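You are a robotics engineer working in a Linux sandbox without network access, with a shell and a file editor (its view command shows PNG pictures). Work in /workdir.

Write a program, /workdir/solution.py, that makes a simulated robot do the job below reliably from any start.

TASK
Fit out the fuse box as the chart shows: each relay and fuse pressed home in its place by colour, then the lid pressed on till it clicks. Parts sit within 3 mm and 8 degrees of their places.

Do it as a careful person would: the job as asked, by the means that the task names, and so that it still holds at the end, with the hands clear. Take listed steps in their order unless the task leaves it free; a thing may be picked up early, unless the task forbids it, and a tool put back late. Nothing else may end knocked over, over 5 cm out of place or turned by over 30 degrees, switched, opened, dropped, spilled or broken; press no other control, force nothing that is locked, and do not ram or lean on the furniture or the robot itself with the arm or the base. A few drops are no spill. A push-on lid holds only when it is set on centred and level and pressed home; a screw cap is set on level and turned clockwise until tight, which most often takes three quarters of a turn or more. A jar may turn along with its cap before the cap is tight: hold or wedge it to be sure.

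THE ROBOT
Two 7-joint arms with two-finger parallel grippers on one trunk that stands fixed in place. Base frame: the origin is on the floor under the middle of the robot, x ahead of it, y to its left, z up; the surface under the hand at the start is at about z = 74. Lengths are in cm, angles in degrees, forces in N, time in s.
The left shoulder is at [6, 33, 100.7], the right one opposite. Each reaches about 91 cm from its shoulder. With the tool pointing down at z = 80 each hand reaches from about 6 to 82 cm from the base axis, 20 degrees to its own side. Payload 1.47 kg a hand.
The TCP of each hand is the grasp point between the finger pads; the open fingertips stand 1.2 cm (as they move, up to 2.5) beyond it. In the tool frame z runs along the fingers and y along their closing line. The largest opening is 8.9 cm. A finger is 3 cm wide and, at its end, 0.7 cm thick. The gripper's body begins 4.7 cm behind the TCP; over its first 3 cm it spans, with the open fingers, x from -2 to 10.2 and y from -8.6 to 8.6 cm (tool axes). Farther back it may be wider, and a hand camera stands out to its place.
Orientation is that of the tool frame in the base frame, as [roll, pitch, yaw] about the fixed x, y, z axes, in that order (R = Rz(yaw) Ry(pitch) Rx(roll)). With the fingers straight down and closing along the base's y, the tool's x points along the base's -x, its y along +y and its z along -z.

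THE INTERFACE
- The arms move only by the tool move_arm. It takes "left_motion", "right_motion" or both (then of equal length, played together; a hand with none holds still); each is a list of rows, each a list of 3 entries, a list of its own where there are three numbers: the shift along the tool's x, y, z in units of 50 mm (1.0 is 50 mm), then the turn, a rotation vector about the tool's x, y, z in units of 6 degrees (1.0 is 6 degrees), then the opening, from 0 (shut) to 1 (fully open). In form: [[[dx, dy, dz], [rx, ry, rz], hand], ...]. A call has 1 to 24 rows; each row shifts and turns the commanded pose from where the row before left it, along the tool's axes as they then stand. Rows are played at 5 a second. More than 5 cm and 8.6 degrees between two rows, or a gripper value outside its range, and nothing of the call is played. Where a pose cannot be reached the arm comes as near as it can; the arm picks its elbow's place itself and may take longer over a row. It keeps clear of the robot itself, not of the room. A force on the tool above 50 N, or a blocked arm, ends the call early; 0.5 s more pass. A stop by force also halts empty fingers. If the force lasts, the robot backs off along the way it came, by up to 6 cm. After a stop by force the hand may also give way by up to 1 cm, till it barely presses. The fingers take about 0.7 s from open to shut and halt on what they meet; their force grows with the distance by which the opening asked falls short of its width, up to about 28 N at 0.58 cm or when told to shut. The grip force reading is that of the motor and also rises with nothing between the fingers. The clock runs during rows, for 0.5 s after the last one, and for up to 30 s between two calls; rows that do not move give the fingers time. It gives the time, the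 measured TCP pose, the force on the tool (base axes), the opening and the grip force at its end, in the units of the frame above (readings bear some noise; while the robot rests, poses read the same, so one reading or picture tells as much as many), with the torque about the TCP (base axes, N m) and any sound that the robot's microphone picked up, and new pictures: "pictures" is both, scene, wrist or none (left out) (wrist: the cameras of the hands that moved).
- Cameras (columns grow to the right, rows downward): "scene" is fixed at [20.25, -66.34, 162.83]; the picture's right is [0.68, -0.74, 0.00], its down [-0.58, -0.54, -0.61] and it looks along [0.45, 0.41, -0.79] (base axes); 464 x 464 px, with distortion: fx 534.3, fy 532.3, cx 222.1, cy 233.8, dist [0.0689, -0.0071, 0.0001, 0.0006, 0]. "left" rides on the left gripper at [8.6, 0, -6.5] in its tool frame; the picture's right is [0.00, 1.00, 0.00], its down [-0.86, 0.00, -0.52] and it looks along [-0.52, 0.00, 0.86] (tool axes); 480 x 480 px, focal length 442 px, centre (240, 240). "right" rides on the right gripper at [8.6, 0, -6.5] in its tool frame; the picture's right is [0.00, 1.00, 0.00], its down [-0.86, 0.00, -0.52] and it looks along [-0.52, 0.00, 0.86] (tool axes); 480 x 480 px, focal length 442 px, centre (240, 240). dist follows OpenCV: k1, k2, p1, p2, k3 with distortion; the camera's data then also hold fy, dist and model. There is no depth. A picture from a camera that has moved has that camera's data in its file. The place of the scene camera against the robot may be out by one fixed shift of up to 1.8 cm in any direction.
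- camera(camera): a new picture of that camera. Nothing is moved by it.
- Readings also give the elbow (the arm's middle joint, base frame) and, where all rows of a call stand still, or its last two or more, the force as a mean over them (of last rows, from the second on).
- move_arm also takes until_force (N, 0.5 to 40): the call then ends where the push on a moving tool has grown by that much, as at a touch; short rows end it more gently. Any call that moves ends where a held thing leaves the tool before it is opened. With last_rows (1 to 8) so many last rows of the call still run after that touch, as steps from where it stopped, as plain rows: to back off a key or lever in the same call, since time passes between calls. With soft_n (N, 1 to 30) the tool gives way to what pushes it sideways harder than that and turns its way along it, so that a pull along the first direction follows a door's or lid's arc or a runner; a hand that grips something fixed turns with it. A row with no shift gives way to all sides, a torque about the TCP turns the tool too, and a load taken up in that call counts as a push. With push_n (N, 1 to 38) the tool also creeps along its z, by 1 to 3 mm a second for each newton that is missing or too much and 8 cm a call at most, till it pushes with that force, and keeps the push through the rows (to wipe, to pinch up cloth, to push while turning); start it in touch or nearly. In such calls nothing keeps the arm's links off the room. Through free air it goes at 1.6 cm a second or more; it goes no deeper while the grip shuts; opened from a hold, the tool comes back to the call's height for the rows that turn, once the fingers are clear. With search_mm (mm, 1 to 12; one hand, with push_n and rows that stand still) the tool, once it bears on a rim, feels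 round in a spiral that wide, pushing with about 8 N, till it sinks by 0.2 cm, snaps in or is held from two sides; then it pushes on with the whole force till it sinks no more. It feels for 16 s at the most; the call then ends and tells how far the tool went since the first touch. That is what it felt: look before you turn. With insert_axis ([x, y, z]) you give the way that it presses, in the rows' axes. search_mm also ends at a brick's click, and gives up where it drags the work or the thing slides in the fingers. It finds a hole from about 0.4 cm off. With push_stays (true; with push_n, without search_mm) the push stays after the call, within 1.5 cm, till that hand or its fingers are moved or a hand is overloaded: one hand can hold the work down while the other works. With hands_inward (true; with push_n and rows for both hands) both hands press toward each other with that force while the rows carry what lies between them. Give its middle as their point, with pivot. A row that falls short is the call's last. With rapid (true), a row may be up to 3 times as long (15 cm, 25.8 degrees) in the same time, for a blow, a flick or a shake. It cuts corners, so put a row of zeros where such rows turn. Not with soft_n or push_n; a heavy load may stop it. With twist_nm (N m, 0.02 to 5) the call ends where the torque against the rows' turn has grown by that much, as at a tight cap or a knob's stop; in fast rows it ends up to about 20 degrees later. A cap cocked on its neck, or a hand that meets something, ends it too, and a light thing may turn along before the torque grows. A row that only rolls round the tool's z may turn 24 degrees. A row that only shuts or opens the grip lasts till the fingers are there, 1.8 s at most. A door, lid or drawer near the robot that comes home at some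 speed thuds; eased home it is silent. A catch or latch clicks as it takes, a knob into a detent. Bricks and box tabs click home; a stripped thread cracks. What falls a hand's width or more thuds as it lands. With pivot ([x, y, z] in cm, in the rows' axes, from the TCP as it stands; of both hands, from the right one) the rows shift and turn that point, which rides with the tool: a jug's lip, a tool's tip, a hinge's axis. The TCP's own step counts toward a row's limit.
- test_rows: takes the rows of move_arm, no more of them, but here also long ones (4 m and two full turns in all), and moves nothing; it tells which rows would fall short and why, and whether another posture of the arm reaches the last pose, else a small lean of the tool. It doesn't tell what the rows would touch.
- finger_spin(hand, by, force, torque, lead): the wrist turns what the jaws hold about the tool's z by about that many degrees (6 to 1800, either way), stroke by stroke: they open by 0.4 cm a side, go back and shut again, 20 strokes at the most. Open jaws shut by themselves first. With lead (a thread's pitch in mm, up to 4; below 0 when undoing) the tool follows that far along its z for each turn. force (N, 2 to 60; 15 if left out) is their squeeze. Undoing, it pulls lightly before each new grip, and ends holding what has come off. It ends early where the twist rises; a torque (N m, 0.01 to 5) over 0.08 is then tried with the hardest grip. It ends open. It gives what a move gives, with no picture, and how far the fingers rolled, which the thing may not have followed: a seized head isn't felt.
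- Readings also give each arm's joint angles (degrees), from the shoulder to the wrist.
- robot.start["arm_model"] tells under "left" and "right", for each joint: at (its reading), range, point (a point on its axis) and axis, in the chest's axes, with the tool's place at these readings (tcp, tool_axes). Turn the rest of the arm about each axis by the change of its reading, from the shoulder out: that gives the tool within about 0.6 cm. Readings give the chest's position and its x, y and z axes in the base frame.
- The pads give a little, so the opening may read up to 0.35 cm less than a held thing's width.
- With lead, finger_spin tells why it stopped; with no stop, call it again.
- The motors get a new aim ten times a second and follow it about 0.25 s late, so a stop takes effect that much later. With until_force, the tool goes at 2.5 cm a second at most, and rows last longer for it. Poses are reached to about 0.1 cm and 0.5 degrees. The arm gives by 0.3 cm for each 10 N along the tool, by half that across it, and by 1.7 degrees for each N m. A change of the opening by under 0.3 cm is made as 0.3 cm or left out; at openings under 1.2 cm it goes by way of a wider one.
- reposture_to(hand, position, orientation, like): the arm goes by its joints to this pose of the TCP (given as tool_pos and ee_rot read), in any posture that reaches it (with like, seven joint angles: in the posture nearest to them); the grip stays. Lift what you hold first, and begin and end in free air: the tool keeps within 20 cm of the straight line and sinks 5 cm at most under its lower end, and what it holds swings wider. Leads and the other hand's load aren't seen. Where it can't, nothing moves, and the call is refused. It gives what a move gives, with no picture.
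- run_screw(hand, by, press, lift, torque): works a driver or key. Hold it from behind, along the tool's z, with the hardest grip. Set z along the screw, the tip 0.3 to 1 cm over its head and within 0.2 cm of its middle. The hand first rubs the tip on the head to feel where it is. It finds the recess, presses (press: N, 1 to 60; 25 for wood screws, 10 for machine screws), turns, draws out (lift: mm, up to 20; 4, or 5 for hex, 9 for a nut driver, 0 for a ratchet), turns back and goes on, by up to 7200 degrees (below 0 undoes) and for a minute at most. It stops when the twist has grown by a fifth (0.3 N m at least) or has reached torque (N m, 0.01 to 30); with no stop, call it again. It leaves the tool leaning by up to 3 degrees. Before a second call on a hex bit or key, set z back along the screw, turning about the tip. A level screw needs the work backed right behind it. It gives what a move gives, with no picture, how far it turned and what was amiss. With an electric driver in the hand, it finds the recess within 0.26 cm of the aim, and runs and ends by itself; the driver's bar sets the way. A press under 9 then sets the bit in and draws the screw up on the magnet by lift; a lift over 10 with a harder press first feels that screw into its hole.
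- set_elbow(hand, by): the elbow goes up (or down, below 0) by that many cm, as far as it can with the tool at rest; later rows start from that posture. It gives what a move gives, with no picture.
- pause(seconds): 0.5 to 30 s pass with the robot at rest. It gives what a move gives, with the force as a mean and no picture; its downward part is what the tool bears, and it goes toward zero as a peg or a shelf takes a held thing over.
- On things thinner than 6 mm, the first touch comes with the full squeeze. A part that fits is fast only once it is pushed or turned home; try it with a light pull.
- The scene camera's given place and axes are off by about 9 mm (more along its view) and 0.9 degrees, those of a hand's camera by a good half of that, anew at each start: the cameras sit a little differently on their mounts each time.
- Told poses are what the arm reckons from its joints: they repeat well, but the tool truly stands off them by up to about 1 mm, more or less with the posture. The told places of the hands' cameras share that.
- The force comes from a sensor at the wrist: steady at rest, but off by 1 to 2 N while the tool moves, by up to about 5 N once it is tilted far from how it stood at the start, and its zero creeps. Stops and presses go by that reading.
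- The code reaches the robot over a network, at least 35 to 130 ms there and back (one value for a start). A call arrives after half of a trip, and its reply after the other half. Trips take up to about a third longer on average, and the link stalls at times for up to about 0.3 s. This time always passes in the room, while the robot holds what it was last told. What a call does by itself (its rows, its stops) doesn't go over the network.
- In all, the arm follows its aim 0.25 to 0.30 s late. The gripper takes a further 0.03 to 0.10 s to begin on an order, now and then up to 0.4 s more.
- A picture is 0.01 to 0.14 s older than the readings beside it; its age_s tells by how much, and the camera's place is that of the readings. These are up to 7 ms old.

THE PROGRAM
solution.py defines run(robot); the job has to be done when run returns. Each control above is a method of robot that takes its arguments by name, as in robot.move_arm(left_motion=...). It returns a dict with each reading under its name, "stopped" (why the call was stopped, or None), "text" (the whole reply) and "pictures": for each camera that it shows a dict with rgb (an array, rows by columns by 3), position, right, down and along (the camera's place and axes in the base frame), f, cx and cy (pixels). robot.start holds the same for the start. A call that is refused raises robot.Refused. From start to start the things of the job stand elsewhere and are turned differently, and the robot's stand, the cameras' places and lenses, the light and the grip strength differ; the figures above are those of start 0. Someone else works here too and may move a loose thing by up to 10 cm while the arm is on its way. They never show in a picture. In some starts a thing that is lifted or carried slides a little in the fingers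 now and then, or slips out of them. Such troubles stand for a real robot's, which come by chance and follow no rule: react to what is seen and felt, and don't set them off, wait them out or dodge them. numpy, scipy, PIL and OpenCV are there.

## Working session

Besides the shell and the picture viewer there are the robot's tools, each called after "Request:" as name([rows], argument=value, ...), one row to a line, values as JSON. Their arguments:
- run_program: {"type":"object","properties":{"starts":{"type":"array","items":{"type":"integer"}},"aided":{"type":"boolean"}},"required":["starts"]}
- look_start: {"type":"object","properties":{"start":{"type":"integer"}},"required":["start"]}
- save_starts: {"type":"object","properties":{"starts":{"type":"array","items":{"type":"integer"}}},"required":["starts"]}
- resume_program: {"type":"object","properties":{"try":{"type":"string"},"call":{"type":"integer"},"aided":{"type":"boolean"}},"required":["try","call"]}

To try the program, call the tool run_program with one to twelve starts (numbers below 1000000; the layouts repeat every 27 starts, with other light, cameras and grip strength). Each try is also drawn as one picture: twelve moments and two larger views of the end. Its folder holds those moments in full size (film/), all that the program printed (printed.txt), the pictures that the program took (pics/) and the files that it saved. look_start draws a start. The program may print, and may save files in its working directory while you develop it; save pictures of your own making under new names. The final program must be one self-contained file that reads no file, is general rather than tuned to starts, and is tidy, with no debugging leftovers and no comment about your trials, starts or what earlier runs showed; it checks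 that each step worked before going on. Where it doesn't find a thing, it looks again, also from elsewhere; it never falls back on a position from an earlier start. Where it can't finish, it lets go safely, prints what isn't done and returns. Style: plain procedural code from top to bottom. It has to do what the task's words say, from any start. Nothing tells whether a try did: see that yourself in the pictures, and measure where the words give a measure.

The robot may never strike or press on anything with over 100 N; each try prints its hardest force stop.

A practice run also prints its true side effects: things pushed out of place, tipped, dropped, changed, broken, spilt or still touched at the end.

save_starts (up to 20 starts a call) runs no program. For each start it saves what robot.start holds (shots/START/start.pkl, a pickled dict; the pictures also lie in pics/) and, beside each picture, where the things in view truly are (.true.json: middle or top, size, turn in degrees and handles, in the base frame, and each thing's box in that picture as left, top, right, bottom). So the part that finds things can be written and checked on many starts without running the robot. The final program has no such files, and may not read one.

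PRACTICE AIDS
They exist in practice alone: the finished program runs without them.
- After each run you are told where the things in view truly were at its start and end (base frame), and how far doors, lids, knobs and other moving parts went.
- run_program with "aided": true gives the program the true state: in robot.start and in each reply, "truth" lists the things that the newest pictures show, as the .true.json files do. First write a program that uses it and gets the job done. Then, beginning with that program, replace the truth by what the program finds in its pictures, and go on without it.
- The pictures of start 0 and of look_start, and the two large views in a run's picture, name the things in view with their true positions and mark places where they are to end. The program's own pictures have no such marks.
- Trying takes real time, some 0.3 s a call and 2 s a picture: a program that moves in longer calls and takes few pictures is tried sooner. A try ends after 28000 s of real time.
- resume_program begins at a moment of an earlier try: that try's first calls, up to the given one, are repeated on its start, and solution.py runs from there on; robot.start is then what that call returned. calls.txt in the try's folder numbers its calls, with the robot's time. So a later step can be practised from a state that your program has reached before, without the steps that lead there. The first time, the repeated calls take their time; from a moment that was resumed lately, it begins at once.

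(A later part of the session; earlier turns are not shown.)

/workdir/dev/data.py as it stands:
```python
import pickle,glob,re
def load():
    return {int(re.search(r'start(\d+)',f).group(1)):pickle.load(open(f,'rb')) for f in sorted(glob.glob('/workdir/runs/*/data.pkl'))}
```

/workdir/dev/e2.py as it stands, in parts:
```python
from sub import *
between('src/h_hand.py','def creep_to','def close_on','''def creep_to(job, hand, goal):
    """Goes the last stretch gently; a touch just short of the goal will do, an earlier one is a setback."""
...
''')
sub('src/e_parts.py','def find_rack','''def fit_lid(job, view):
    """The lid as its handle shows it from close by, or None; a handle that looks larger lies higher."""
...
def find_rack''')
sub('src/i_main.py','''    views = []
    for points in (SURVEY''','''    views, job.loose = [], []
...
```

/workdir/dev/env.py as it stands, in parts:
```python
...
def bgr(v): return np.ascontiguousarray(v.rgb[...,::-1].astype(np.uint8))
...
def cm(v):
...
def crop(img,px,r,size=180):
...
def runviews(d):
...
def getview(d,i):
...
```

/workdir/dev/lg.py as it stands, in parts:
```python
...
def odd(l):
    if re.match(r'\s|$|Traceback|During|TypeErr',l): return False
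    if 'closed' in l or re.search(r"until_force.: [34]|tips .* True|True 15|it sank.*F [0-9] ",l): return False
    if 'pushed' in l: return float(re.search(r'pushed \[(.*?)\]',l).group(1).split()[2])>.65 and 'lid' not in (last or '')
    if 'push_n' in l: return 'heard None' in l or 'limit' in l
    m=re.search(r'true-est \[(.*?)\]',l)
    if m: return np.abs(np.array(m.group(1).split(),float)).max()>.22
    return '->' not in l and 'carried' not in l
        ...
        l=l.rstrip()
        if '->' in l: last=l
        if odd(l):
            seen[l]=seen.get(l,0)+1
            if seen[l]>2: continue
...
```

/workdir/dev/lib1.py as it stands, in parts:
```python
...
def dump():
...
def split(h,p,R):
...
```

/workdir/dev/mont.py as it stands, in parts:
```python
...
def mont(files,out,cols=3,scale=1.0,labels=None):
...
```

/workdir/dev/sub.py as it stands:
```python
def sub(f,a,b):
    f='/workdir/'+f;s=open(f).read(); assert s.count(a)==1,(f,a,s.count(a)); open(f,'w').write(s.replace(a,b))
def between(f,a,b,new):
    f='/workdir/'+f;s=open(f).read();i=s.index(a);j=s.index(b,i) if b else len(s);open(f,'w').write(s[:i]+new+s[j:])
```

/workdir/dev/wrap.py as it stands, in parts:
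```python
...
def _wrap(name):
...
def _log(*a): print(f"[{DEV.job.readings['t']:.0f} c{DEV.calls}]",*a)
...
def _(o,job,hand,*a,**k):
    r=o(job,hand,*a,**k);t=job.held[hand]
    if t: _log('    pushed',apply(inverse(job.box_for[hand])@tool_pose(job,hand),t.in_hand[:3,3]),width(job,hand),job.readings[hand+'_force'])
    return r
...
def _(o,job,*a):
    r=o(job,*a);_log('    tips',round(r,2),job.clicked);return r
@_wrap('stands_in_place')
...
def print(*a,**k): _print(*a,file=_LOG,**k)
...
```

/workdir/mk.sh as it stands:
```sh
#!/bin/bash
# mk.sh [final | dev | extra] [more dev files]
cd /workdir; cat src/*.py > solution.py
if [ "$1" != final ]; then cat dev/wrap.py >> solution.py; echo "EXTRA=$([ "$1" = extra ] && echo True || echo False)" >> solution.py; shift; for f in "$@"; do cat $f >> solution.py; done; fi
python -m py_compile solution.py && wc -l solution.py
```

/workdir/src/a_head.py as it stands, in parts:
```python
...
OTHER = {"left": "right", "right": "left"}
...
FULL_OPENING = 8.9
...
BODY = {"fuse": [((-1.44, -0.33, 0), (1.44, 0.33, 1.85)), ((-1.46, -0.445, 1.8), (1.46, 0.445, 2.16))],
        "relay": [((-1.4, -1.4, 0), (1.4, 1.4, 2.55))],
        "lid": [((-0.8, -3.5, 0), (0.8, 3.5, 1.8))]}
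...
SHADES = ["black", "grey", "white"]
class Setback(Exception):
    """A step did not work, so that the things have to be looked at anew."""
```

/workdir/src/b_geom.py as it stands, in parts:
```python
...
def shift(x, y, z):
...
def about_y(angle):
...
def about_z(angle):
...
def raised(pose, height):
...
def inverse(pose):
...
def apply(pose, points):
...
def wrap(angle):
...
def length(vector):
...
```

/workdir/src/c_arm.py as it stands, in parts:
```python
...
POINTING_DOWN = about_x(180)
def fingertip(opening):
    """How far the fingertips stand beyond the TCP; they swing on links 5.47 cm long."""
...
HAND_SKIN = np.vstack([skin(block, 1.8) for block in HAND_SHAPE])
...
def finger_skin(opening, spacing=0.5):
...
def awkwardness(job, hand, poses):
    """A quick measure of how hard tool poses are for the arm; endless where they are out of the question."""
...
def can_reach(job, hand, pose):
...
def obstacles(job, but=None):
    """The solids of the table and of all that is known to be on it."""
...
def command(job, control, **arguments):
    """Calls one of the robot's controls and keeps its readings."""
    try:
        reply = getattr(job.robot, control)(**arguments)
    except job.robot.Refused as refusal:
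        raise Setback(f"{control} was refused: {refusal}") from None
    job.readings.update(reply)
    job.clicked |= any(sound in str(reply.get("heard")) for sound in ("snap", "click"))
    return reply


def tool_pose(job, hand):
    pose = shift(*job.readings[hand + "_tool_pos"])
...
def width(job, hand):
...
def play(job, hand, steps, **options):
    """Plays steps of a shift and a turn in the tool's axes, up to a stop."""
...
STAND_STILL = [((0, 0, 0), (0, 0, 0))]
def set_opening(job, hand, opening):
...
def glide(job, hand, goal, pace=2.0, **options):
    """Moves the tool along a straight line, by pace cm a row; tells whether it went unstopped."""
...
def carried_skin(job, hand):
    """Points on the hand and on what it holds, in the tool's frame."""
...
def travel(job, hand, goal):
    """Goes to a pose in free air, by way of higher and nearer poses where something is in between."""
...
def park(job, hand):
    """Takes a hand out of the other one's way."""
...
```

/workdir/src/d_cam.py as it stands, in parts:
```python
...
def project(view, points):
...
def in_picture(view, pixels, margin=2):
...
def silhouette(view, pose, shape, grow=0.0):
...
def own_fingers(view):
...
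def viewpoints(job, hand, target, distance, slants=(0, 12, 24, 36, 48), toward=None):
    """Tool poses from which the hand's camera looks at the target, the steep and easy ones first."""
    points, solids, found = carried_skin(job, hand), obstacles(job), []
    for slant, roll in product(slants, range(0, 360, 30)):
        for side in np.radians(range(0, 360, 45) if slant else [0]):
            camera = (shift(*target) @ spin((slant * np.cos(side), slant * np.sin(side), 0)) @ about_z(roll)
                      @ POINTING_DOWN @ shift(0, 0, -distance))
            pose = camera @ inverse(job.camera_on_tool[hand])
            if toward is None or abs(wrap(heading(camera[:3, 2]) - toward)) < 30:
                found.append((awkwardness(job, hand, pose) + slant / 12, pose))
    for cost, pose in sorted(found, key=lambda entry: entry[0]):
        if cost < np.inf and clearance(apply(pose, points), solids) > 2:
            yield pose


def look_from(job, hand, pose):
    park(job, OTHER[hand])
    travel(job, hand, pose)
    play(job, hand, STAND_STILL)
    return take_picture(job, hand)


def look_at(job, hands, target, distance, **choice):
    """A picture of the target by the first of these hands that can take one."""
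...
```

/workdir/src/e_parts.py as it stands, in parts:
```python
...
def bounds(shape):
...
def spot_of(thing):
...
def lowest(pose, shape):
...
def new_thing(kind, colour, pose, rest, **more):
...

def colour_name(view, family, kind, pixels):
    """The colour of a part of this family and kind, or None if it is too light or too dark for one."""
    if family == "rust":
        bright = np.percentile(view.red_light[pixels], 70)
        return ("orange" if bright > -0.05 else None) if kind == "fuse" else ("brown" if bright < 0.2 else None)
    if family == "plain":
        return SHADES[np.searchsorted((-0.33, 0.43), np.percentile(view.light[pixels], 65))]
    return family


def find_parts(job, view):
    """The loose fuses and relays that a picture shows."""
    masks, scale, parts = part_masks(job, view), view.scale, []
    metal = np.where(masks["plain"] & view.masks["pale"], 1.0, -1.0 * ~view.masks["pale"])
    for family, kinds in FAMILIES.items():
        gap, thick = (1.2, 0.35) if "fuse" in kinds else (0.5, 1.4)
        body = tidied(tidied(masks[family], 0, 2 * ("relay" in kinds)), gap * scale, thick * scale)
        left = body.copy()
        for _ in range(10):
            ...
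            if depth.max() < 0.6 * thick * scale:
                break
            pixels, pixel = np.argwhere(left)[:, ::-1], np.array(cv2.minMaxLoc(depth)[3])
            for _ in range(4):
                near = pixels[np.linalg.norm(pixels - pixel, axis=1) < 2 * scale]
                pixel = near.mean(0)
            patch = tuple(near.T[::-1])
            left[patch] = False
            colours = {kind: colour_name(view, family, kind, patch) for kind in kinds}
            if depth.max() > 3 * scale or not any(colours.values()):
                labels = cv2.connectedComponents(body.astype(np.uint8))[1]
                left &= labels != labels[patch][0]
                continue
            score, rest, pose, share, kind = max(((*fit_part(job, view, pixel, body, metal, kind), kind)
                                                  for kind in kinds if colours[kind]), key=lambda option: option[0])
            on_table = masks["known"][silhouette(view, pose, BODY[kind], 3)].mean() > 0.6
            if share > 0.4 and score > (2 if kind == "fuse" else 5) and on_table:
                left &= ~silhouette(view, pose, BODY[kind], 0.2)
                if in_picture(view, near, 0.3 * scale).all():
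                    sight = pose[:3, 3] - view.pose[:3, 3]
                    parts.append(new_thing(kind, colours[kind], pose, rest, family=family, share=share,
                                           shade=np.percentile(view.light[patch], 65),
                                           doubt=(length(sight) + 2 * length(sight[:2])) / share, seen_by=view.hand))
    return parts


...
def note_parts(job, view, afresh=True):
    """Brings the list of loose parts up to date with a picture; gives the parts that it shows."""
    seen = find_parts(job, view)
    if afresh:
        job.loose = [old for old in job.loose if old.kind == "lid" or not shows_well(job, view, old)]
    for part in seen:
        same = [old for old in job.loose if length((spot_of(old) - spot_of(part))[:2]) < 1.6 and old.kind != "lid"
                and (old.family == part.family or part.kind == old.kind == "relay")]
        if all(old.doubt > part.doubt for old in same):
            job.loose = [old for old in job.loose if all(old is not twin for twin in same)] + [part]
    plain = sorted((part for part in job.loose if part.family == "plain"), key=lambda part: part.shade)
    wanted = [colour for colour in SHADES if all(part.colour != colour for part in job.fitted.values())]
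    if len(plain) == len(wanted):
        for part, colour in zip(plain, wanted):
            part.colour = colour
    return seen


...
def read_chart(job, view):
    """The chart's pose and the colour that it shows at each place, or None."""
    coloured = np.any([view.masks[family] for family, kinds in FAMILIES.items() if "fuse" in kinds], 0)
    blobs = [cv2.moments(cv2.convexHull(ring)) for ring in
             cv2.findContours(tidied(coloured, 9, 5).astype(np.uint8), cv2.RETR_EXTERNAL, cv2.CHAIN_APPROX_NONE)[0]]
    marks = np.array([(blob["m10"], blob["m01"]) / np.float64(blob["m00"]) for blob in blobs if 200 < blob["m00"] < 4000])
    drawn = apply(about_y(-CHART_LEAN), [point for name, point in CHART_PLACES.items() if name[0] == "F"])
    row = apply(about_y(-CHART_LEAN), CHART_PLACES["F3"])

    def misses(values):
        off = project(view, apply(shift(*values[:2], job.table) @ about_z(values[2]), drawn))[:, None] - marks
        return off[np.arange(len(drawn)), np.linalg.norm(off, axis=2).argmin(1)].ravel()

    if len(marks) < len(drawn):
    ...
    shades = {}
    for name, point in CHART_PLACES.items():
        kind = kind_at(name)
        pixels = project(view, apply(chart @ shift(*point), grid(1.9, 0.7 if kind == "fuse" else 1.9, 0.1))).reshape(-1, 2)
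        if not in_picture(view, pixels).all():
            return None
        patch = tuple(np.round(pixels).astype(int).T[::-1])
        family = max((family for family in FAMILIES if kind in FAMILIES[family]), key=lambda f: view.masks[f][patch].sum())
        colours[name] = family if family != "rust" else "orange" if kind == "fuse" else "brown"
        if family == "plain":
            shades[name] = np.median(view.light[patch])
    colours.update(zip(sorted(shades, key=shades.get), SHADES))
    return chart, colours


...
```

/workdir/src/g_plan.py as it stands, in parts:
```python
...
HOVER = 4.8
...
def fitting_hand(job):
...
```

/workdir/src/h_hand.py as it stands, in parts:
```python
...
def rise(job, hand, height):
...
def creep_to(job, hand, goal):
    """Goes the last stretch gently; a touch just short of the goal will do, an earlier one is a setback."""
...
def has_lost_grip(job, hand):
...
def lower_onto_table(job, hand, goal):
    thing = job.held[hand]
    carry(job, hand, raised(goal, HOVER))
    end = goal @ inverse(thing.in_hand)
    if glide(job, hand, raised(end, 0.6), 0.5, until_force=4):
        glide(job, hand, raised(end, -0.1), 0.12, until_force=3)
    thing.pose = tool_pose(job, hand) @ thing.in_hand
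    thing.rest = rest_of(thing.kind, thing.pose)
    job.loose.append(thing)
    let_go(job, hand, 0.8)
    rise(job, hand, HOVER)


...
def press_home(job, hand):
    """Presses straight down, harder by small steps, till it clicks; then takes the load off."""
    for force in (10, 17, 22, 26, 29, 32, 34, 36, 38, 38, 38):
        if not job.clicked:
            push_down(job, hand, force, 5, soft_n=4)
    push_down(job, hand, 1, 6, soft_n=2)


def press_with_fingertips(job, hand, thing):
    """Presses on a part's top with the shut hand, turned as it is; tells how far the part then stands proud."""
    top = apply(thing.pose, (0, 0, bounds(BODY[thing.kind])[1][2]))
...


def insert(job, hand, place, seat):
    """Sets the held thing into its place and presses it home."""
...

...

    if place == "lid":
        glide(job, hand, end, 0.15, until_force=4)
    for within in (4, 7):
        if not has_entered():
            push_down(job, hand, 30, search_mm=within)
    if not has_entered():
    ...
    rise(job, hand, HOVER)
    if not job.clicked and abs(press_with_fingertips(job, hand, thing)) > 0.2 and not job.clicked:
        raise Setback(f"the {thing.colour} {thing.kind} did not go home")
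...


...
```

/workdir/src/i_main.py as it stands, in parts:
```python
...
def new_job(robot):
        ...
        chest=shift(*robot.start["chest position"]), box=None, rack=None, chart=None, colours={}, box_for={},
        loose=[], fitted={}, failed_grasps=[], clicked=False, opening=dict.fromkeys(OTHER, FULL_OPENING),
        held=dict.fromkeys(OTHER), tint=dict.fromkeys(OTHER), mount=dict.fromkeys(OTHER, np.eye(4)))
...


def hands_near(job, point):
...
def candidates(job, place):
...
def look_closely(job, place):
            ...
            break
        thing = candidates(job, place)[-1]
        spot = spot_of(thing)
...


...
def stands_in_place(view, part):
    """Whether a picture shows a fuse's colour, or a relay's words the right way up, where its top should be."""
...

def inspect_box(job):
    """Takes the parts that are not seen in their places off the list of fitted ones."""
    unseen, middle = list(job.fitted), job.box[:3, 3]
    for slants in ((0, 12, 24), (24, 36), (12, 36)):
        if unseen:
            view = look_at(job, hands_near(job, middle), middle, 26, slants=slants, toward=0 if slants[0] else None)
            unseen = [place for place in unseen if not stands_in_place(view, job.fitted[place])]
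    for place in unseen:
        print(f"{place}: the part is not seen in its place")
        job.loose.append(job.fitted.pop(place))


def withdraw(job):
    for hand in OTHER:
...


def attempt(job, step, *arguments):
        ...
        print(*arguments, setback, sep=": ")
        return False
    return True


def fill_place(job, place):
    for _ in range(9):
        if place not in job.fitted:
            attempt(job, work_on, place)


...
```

View /workdir/v/a.png

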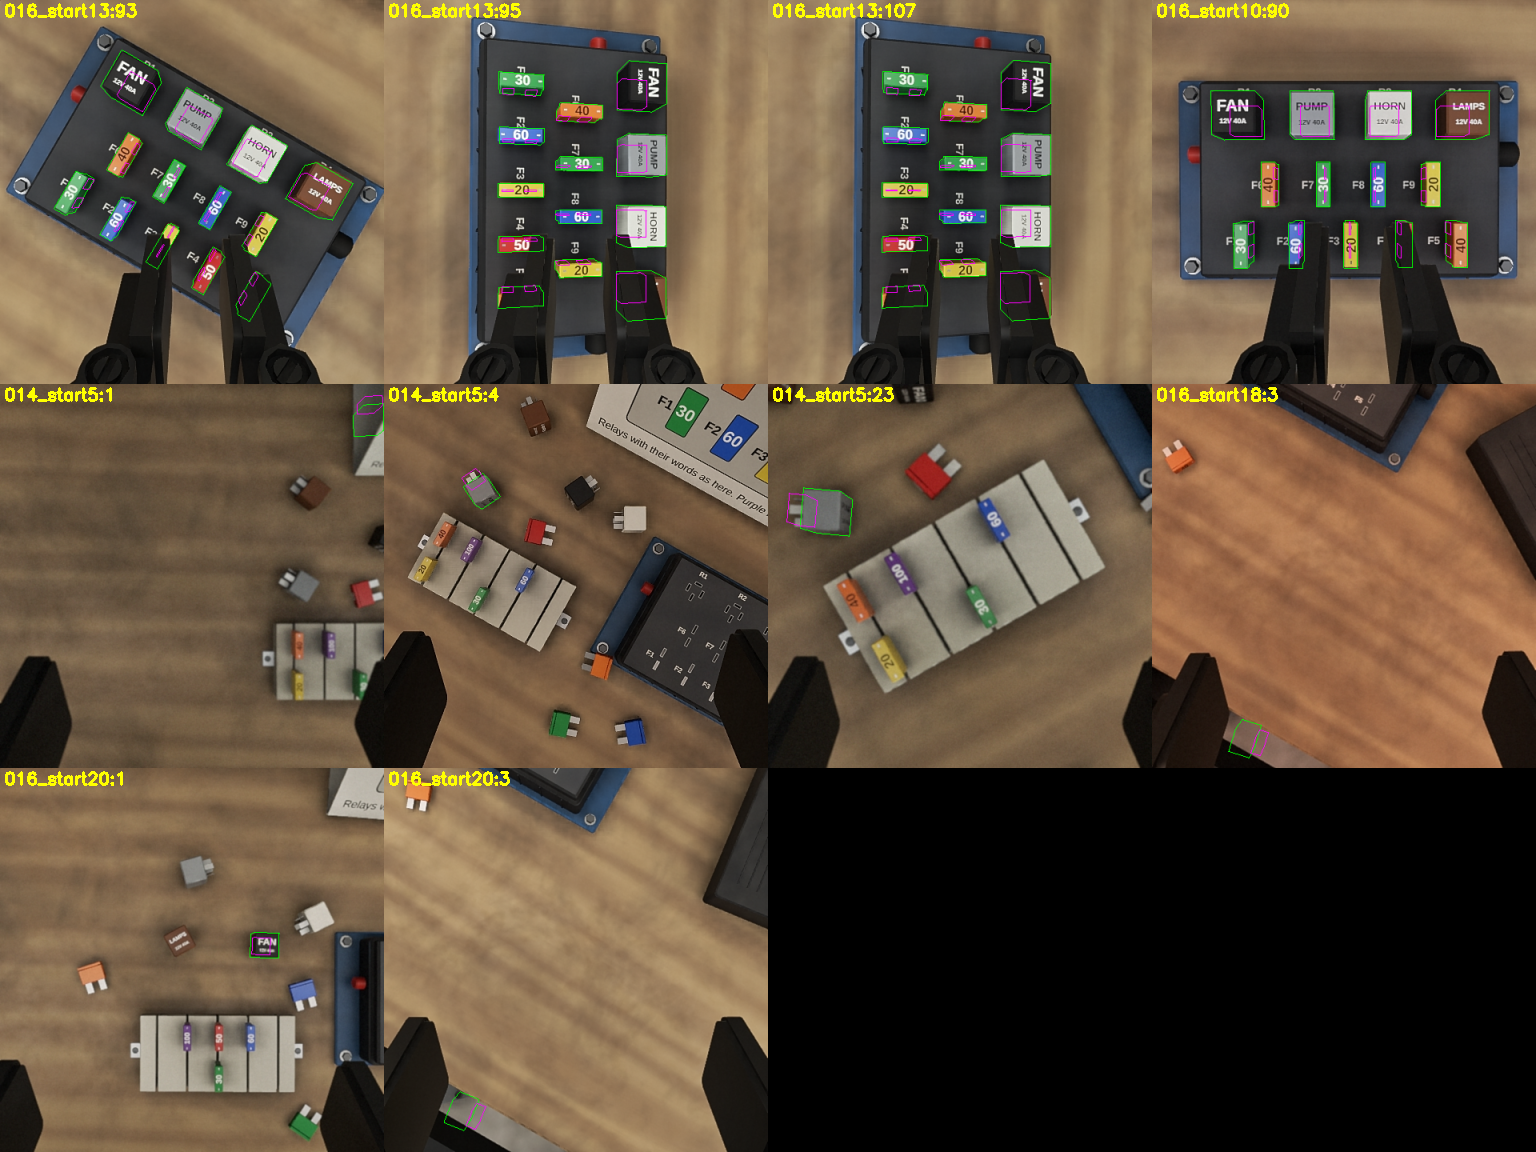

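```bash
cd /workdir/dev && cat > t3.py <<'E'
# perception against truth over saved runs: t3.py pattern...
from env import *
import multiprocessing as mp
def looks(d):
    R=runviews(d)
    if not any('look_closely' in r['where'] for r in R): return
    k=next(i for i,r in enumerate(R) if 'look_closely' in r['where']);j0=getview(d,k)[0];j0.loose=[t for t in j0.loose if t.kind=='lid']
    mount={r['v']['hand']:inverse(r['v']['told'])@r['v']['pose'] for r in R}
    for i,r in enumerate(R):
        if 'overview' in r['where'] or 'look_closely' in r['where'] or i==k-1:
            job,v,r=getview(d,i);v.pose=v.told@mount[v.hand];yield i,(j0 if i<k else job),v,r
def one(d):
    out=[]
    for i,job,v,r in looks(d):
        T=[t for t in r['truth'] or [] if t['name'].split()[-1] in('fuse','relay')];P=find_parts(job,v);used=set()
        for p in P:
            c=apply(p.pose,np.mean(bounds(p.shape),0));t=min(T,key=lambda t:length(c-t['centre']),default=None)
            e=length(c-t['centre']) if t else 9
            if e<1.5: used.add(id(t))
            L=v.light[silhouette(v,p.pose,BODY[p.kind],-.1)]
            out.append(dict(d=d,i=i,close='look_closely' in r['where'],name=p.colour+' '+p.kind,true=t['name'] if e<1.5 else None,e=e,rest=p.rest,tilt=t and t['tilt'],share=p.share,pc=np.percentile(L,(15,30,50,65,85)),c=c))
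        for t in T:
            c=np.array(t['centre'])
            if id(t) not in used and not any(length(spot_of(f)-c)<1.5 for f in job.fitted.values()) and in_picture(v,project(v,c),2.5*v.scale) and not (own_fingers(v)&silhouette(v,shift(*c),[((-1.5,)*3,(1.5,)*3)])).any():
                out.append(dict(d=d,i=i,close='look_closely' in r['where'],name=None,true=t['name'],c=c,tilt=t['tilt']))
    return out
if __name__=='__main__':
    D=[f.split('/')[-2] for a in sys.argv[1:] for f in sorted(glob.glob(f'/workdir/runs/{a}/views.pkl'))]
    O=sum(mp.Pool(2).map(one,D,1),[]);pickle.dump(O,open('/tmp/t3.pkl','wb'))
    for cl in (False,True):
        o=[x for x in O if x['close']==cl]
        print('close' if cl else 'far',len(o),'missed',sum(not x['name'] for x in o),'false',sum(not x['true'] for x in o),'wrong',sum(bool(x['name'] and x['true'] and x['name']!=x['true']) for x in o))
        for n in ('black relay','grey relay','white relay'):
            A=np.array([x['pc'] for x in o if x['true']==n and x['name']]);print(' ',n,len(A),A.min(0),A.max(0))
    for x in O:
        if x['name'] and x['name']!=x['true']: print(x['d'],x['i'],x['name'],x['true'],x['rest'],round(x['share'],2),x['c'])
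E
time OMP_NUM_THREADS=1 python t3.py '014_*' '016_*'
```

```text
far 753 missed 15 false 5 wrong 2
  black relay 30 [-1.77 -1.36 -1.31 -1.26 -1.15] [-0.94 -0.81 -0.71 -0.43  0.34]
  grey relay 27 [-0.74 -0.17  0.17  0.18  0.19] [0.21 0.3  0.31 0.32 0.33]
  white relay 31 [-0.25  0.1   0.48  0.52  0.52] [0.67 0.7  0.71 0.72 0.73]
close 464 missed 6 false 0 wrong 0
  black relay 39 [-1.05 -1.   -0.98 -0.96 -0.93] [-0.67 -0.6  -0.55 -0.48  0.5 ]
  grey relay 36 [-0.35  0.07  0.1   0.12  0.15] [0.31 0.32 0.34 0.35 0.36]
  white relay 47 [-0.19  0.45  0.46  0.47  0.49] [0.71 0.76 0.77 0.78 0.79]
014_start5 1 grey relay None flat 0.5 [90.64  1.55 75.4 ]
014_start6 1 grey relay black relay upright 0.5 [73.7  15.   75.85]
014_start6 23 yellow fuse None upside down 0.42 [53.21 28.37 75.72]
016_start18 3 grey relay None flat 0.44 [ 21.83 -29.36  75.4 ]
016_start18 23 yellow fuse None upside down 0.5 [59.81 25.01 75.72]
016_start20 1 grey relay black relay upright 0.59 [74.38 13.19 75.85]
016_start20 3 grey relay None flat 0.5 [ 21.85 -27.65  75.4 ]
real	3m37.541s
user	6m52.869s
sys	0m1.024s
```

```bash
cd /workdir/dev && cat > e3.py <<'E'
from sub import *
sub('src/c_arm.py','''    return reply


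def tool_pose''','''    if "left the tool" in str(reply.get("stopped")):
        raise Setback("a thing slipped out of the fingers")
    return reply


def tool_pose''')
# open fingers for pictures
sub('src/d_cam.py','''    points, solids, found = carried_skin(job, hand), obstacles(job), []
''','''    points = np.vstack([HAND_SKIN, finger_skin(0, 1.0), finger_skin(FULL_OPENING, 1.0)])
    solids, found = obstacles(job), []
''')
sub('src/d_cam.py','''    play(job, hand, STAND_STILL)
    return take_picture''','''    job.opening[hand] = FULL_OPENING
    play(job, hand, STAND_STILL)
    return take_picture''')
# shades
between('src/e_parts.py','def colour_name','def find_parts','''def may_be(view, family, kind, pixels):
    """Whether pixels are not too light or too dark for this kind: rust is orange on a fuse and brown on a relay."""
    bright = np.percentile(view.red_light[pixels], 70)
    return family != "rust" or (bright > -0.05 if kind == "fuse" else bright < 0.2)


def colour_name(family, kind, shade):
    if family == "rust":
        return "orange" if kind == "fuse" else "brown"
    return SHADES[np.searchsorted((-0.22, 0.41), shade)] if family == "plain" else family


''')
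sub('src/e_parts.py','''            colours = {kind: colour_name(view, family, kind, patch) for kind in kinds}
            if depth.max() > 3 * scale or not any(colours.values()):''','''            likely = [kind for kind in kinds if may_be(view, family, kind, patch)]
            if depth.max() > 3 * scale or not likely:''')
sub('src/e_parts.py','for kind in kinds if colours[kind])','for kind in likely)')
sub('src/e_parts.py','''                    parts.append(new_thing(kind, colours[kind], pose, rest, family=family, share=share,
                                           shade=np.percentile(view.light[patch], 65),
                                           doubt=(length(sight) + 2 * length(sight[:2])) / share, seen_by=view.hand))''','''                    shade = np.median(view.light[silhouette(view, pose, BODY[kind], -0.1)])
                    parts.append(new_thing(kind, colour_name(family, kind, shade), pose, rest, family=family, shade=shade,
                                           share=share, doubt=(length(sight) + 2 * length(sight[:2])) / share))''')
sub('src/e_parts.py','''if part.family == "plain"), key''','''if part.family == "plain" and part.share > 0.55), key''')
sub('src/e_parts.py','''        colours[name] = family if family != "rust" else "orange" if kind == "fuse" else "brown"
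''','''        colours[name] = colour_name(family, kind, 0)
''')
sub('src/i_main.py','thing = candidates(job, place)[-1]','thing = min(candidates(job, place), key=lambda part: 0 if part.doubt == np.inf else part.doubt)')
between('src/i_main.py','def inspect_box','def withdraw','''def inspect_box(job):
    """Takes the parts that are not seen in their places, not even from close by, off the list of fitted ones."""
    hands = hands_near(job, job.box[:3, 3])
    view = look_at(job, hands, job.box[:3, 3], 28)
    for place, part in list(job.fitted.items()):
        if not stands_in_place(view, part) and not stands_in_place(look_at(job, hands, spot_of(part), 21), part):
            print(f"{place}: the part is not seen in its place")
            job.loose.append(job.fitted.pop(place))


''')
between('src/h_hand.py','def press_with_fingertips','def insert','''def press_with_fingertips(job, thing):
    """Presses on a part's top with a shut hand; tells whether it is home then."""
    hand, top = fitting_hand(job), apply(thing.pose, (0, 0, bounds(BODY[thing.kind])[1][2]))
    poses = [shift(*top) @ about_z(yaw) @ POINTING_DOWN @ shift(0, 0, -0.4) @ about_y(tilt)
             @ shift(np.clip(tilt / 5, -1.1, 1.1), 0, 0.4 - fingertip(0))
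             for yaw, tilt in product(range(0, 360, 30), range(-30, 31, 10))]
    pose = min(poses, key=lambda pose: awkwardness(job, hand, pose) + awkwardness(job, hand, raised(pose, HOVER)))
    park(job, OTHER[hand])
    set_opening(job, hand, 0)
    travel(job, hand, raised(pose, HOVER))
    creep_to(job, hand, raised(pose, 1.4))
    glide(job, hand, raised(pose, -0.3), 0.2, until_force=4)
    if -0.2 < (tool_pose(job, hand) - pose)[2, 3] < 1:
        press_home(job, hand)
    is_home = job.clicked or abs((tool_pose(job, hand) - pose)[2, 3]) < 0.2
    rise(job, hand, HOVER)
    return is_home


''')
sub('src/h_hand.py','''    if place == "lid":
        press_home(job, hand)
        if not job.clicked:
            raise Setback("the lid did not click")
''','''    if not job.clicked:
        press_home(job, hand)
    if place == "lid" and not job.clicked:
        raise Setback("the lid did not click")
''')
sub('src/h_hand.py','''    if not job.clicked and abs(press_with_fingertips(job, hand, thing)) > 0.2 and not job.clicked:''','''    if not job.clicked and not press_with_fingertips(job, thing):''')
sub('src/h_hand.py','''        thing = job.held[hand]
        if thing and has_lost_grip(job, hand):''','''        if thing := job.held[hand]:
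            play(job, hand, STAND_STILL * 2)
        if thing and has_lost_grip(job, hand):''')
sub('dev/wrap.py',"_log('    tips',round(r,2),job.clicked)","_log('    tips',r,job.clicked)")
sub('dev/wrap.py',"    if t: _log('    pushed',","    if t and (a[0] in(30,1)): _log('    pushed',")
sub('dev/lg.py',"|tips .* True|","|")
sub('dev/lg.py',"        if '->' in l: last=l\n","        if '->' in l: last=l\n        if 'inspect' in l or 'The fuse box' in l: last=None\n")
E
python e3.py; python - <<'E'
from env import *
for tilt in (-20,0,20):
    p=POINTING_DOWN @ shift(0, 0, -0.4) @ about_y(tilt) @ shift(np.clip(tilt / 5, -1.1, 1.1), 0, 0.4 - fingertip(0))
    print(tilt,apply(p,[(-1.1,0,fingertip(0)-.4),(1.1,0,fingertip(0)-.4)]))
O=pickle.load(open('/tmp/t3.pkl','rb'))
I=[];L=[]
for x in O:
    if not x['name']:
        job,v,r=getview(x['d'],x['i']);I.append(crop(bgr(v),project(v,x['c']),int(5*v.scale),150));L.append(x['true'][:9]+x['d'][-2:]+':'+str(x['i']))
mont(I,'/workdir/v/a.png',11,1,L)
E
cd ..; ./mk.sh dev
```

```text
-20 [[-2.07  0.    1.15]
 [ 0.    0.    0.4 ]]
0 [[-1.1  0.   0.4]
 [ 1.1  0.   0.4]]
20 [[0.   0.   0.4 ]
 [2.07 0.   1.15]]
1626 solution.py
```

View /workdir/v/a.png

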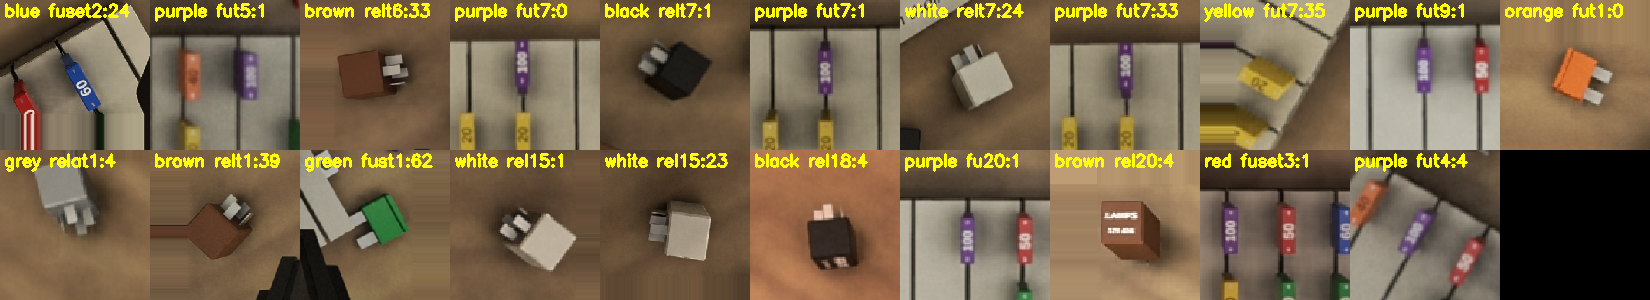

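```bash
cd /workdir/dev && cat > q4.py <<'E'
import env
from env import *
O=pickle.load(open('/tmp/t3.pkl','rb'))
from t3 import looks
fp=env.fit_part;LOG=[]
def f(job,view,pixel,body,metal,kind):
    r=fp(job,view,pixel,body,metal,kind);LOG.append((pixel,kind,r));return r
env.fit_part=f
I=[];J=[];L=[]
M=[x for x in O if not x['name']]
for d in dict.fromkeys(x['d'] for x in M):
  for i,job,v,r in looks(d):
    for x in M:
      if (x['d'],x['i'])==(d,i):
        LOG.clear();find_parts(job,v);px=project(v,x['c'])
        print(d,i,x['true'],px.round(),[(k,round(r[0],1),r[1],round(r[3],2)) for p,k,r in LOG if length(p-px)<2*v.scale])
        I.append(crop(cm(v),px,int(5*v.scale),150));L.append(x['true'][:9]+x['d'][-2:]+':'+str(x['i']))
mont(I,'/workdir/v/a.png',11,1,L)
E
python q4.py | sed 's/np.float64//g'
```

```text
014_start2 24 blue fuse [355. 418.] [('fuse', (5.2), 'upright', (0.86))]
014_start5 1 purple fuse [407. 323.] [('fuse', (1.9), 'upright', (0.64))]
014_start6 33 brown relay [ 60. 199.] [('relay', (10.0), 'flat', (0.59))]
014_start7 0 purple fuse [234.  90.] [('fuse', (1.9), 'upright', (0.63))]
014_start7 1 black relay [415. 149.] [('relay', (6.8), 'upside down', (0.39))]
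014_start7 1 purple fuse [239. 371.] [('fuse', (1.2), 'upright', (0.59))]
014_start7 24 white relay [343. 128.] [('relay', (6.3), 'flat', (0.19))]
014_start7 33 purple fuse [234.  92.] [('fuse', (1.7), 'upright', (0.55))]
014_start7 35 yellow fuse [ 28. 415.] [('fuse', (6.7), 'upright', (0.9))]
014_start9 1 purple fuse [239. 367.] [('fuse', (1.4), 'upright', (0.52))]
016_start1 0 orange fuse [245.  28.] [('fuse', (10.4), 'flat', (0.97))]
016_start1 4 grey relay [71. 32.] [('relay', (12.7), 'flat', (0.64))]
016_start1 39 brown relay [ 53. 254.] [('relay', (10.0), 'flat', (0.75))]
016_start1 62 green fuse [430. 294.] [('fuse', (8.8), 'flat', (0.78))]
016_start15 1 white relay [446. 286.] [('relay', (9.0), 'flat', (0.66))]
016_start15 23 white relay [281. 405.] [('relay', (7.0), 'upside down', (0.3))]
016_start18 4 black relay [152.  92.] [('relay', (5.9), 'upside down', (0.38))]
016_start20 1 purple fuse [234. 333.] [('fuse', (1.2), 'upright', (0.51))]
016_start20 4 brown relay [28. 35.] [('relay', (16.2), 'upright', (0.97))]
016_start3 1 red fuse [333. 325.] [('fuse', (1.8), 'upright', (0.46))]
016_start4 4 purple fuse [124. 289.] [('fuse', (1.7), 'upright', (0.5))]
```

View /workdir/v/a.png

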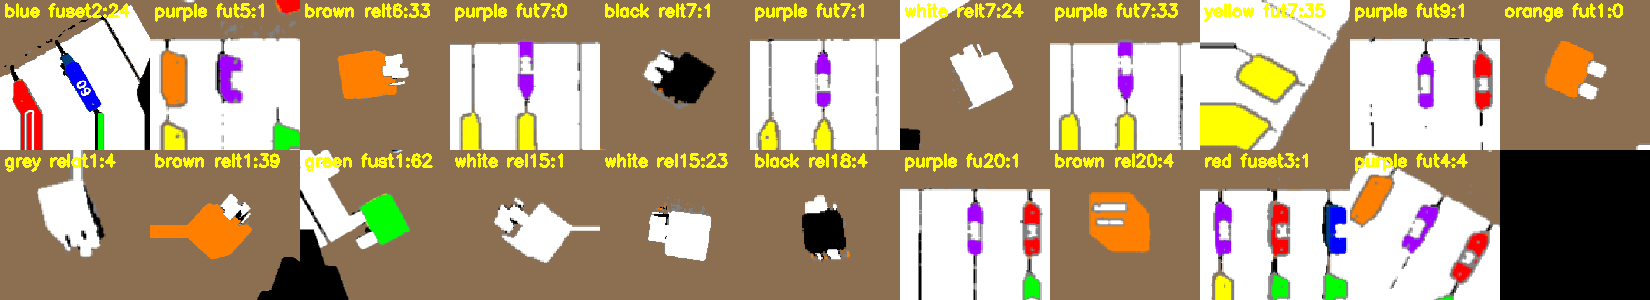

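```bash
cd /workdir/dev && cat > e4.py <<'E'
from sub import *
sub('src/e_parts.py','score > (2 if kind == "fuse" else 5)','score > (5 if kind == "relay" else 1 if rest == "upright" else 2.5)')
sub('src/d_cam.py','found.append((awkwardness(job, hand, pose) + slant / 12, pose))','found.append((awkwardness(job, hand, pose) + slant / 12 + variety * job.random.random(), pose))')
sub('src/d_cam.py','    solids, found = obstacles(job), []\n','    solids, found, variety = obstacles(job), [], np.clip(job.setbacks - 1, 0, 3)\n')
sub('src/d_cam.py','''the steep and easy ones first."""''','''the steep and easy ones first.

    After several setbacks in a row the order is mixed, so that the target is seen from elsewhere.
    """''')
sub('src/i_main.py','''        return False
    return True
''','''        job.setbacks += 1
        return False
    job.setbacks = 0
    return True
''')
sub('src/i_main.py','''    for _ in range(9):
        if place not in job.fitted:
''','''    job.setbacks = 0
    for _ in range(14):
        if place not in job.fitted and job.setbacks < 6:
''')
sub('src/i_main.py','clicked=False, opening','clicked=False, setbacks=0, random=np.random.default_rng(0),\n        opening')
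E
python e4.py
cat > sab.py <<'E'

SAB=SimpleNamespace(done=set(),rng=None,lost={},place=None)
def sab_target(job,thing,key):
    u=SAB.rng.uniform
    box=apply(job.box,(u(-5,5),u(-9,9),0));rack=apply(job.rack,(u(-3.5,3.5),u(-8,8),0));gap=apply(job.box,(u(-7,5),u(12,18),-3))
    return dict(R1=box,R2=rack,R3=rack if u()<.6 else box,R4=gap if u()<.5 else box,F7=rack,F9=box,F2=gap,F4=box,lid=apply(job.box,(u(-2,2),u(-4,1),0))).get(key)
@_wrap('work_on')
def _(o,job,place):
    SAB.place=place
    if SAB.lost.get(place,0)>=2: job.setbacks=9;raise Setback('given up')
    try: o(job,place)
    except Setback as s:
        if 'can be found' in str(s) or 'cannot be' in str(s): SAB.lost[place]=SAB.lost.get(place,0)+1
        raise
@_wrap('carry')
def _(o,job,hand,goal):
    SAB.rng=SAB.rng or np.random.default_rng(int(abs(job.box[0,3])*1e4));t=job.held[hand];p=sab_target(job,t,SAB.place)
    if p is not None and SAB.place not in SAB.done:
        for src in (goal,tool_pose(job,hand)@t.in_hand):
            pose=src.copy();pose[:3,3]=p;pose=raised(pose,p[2]+4.2-lowest(pose,t.shape))
            if can_reach(job,hand,pose@inverse(t.in_hand)):
                SAB.done.add(SAB.place);o(job,hand,pose)
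                set_opening(job,hand,min(8.9,width(job,hand)+1.5));play(job,hand,STAND_STILL*3);rise(job,hand,2);set_opening(job,hand,0)
                raise Setback('STAGED DROP')
    o(job,hand,goal)
E
cd ..; ./mk.sh dev dev/sab.py
```

```text
1658 solution.py
```

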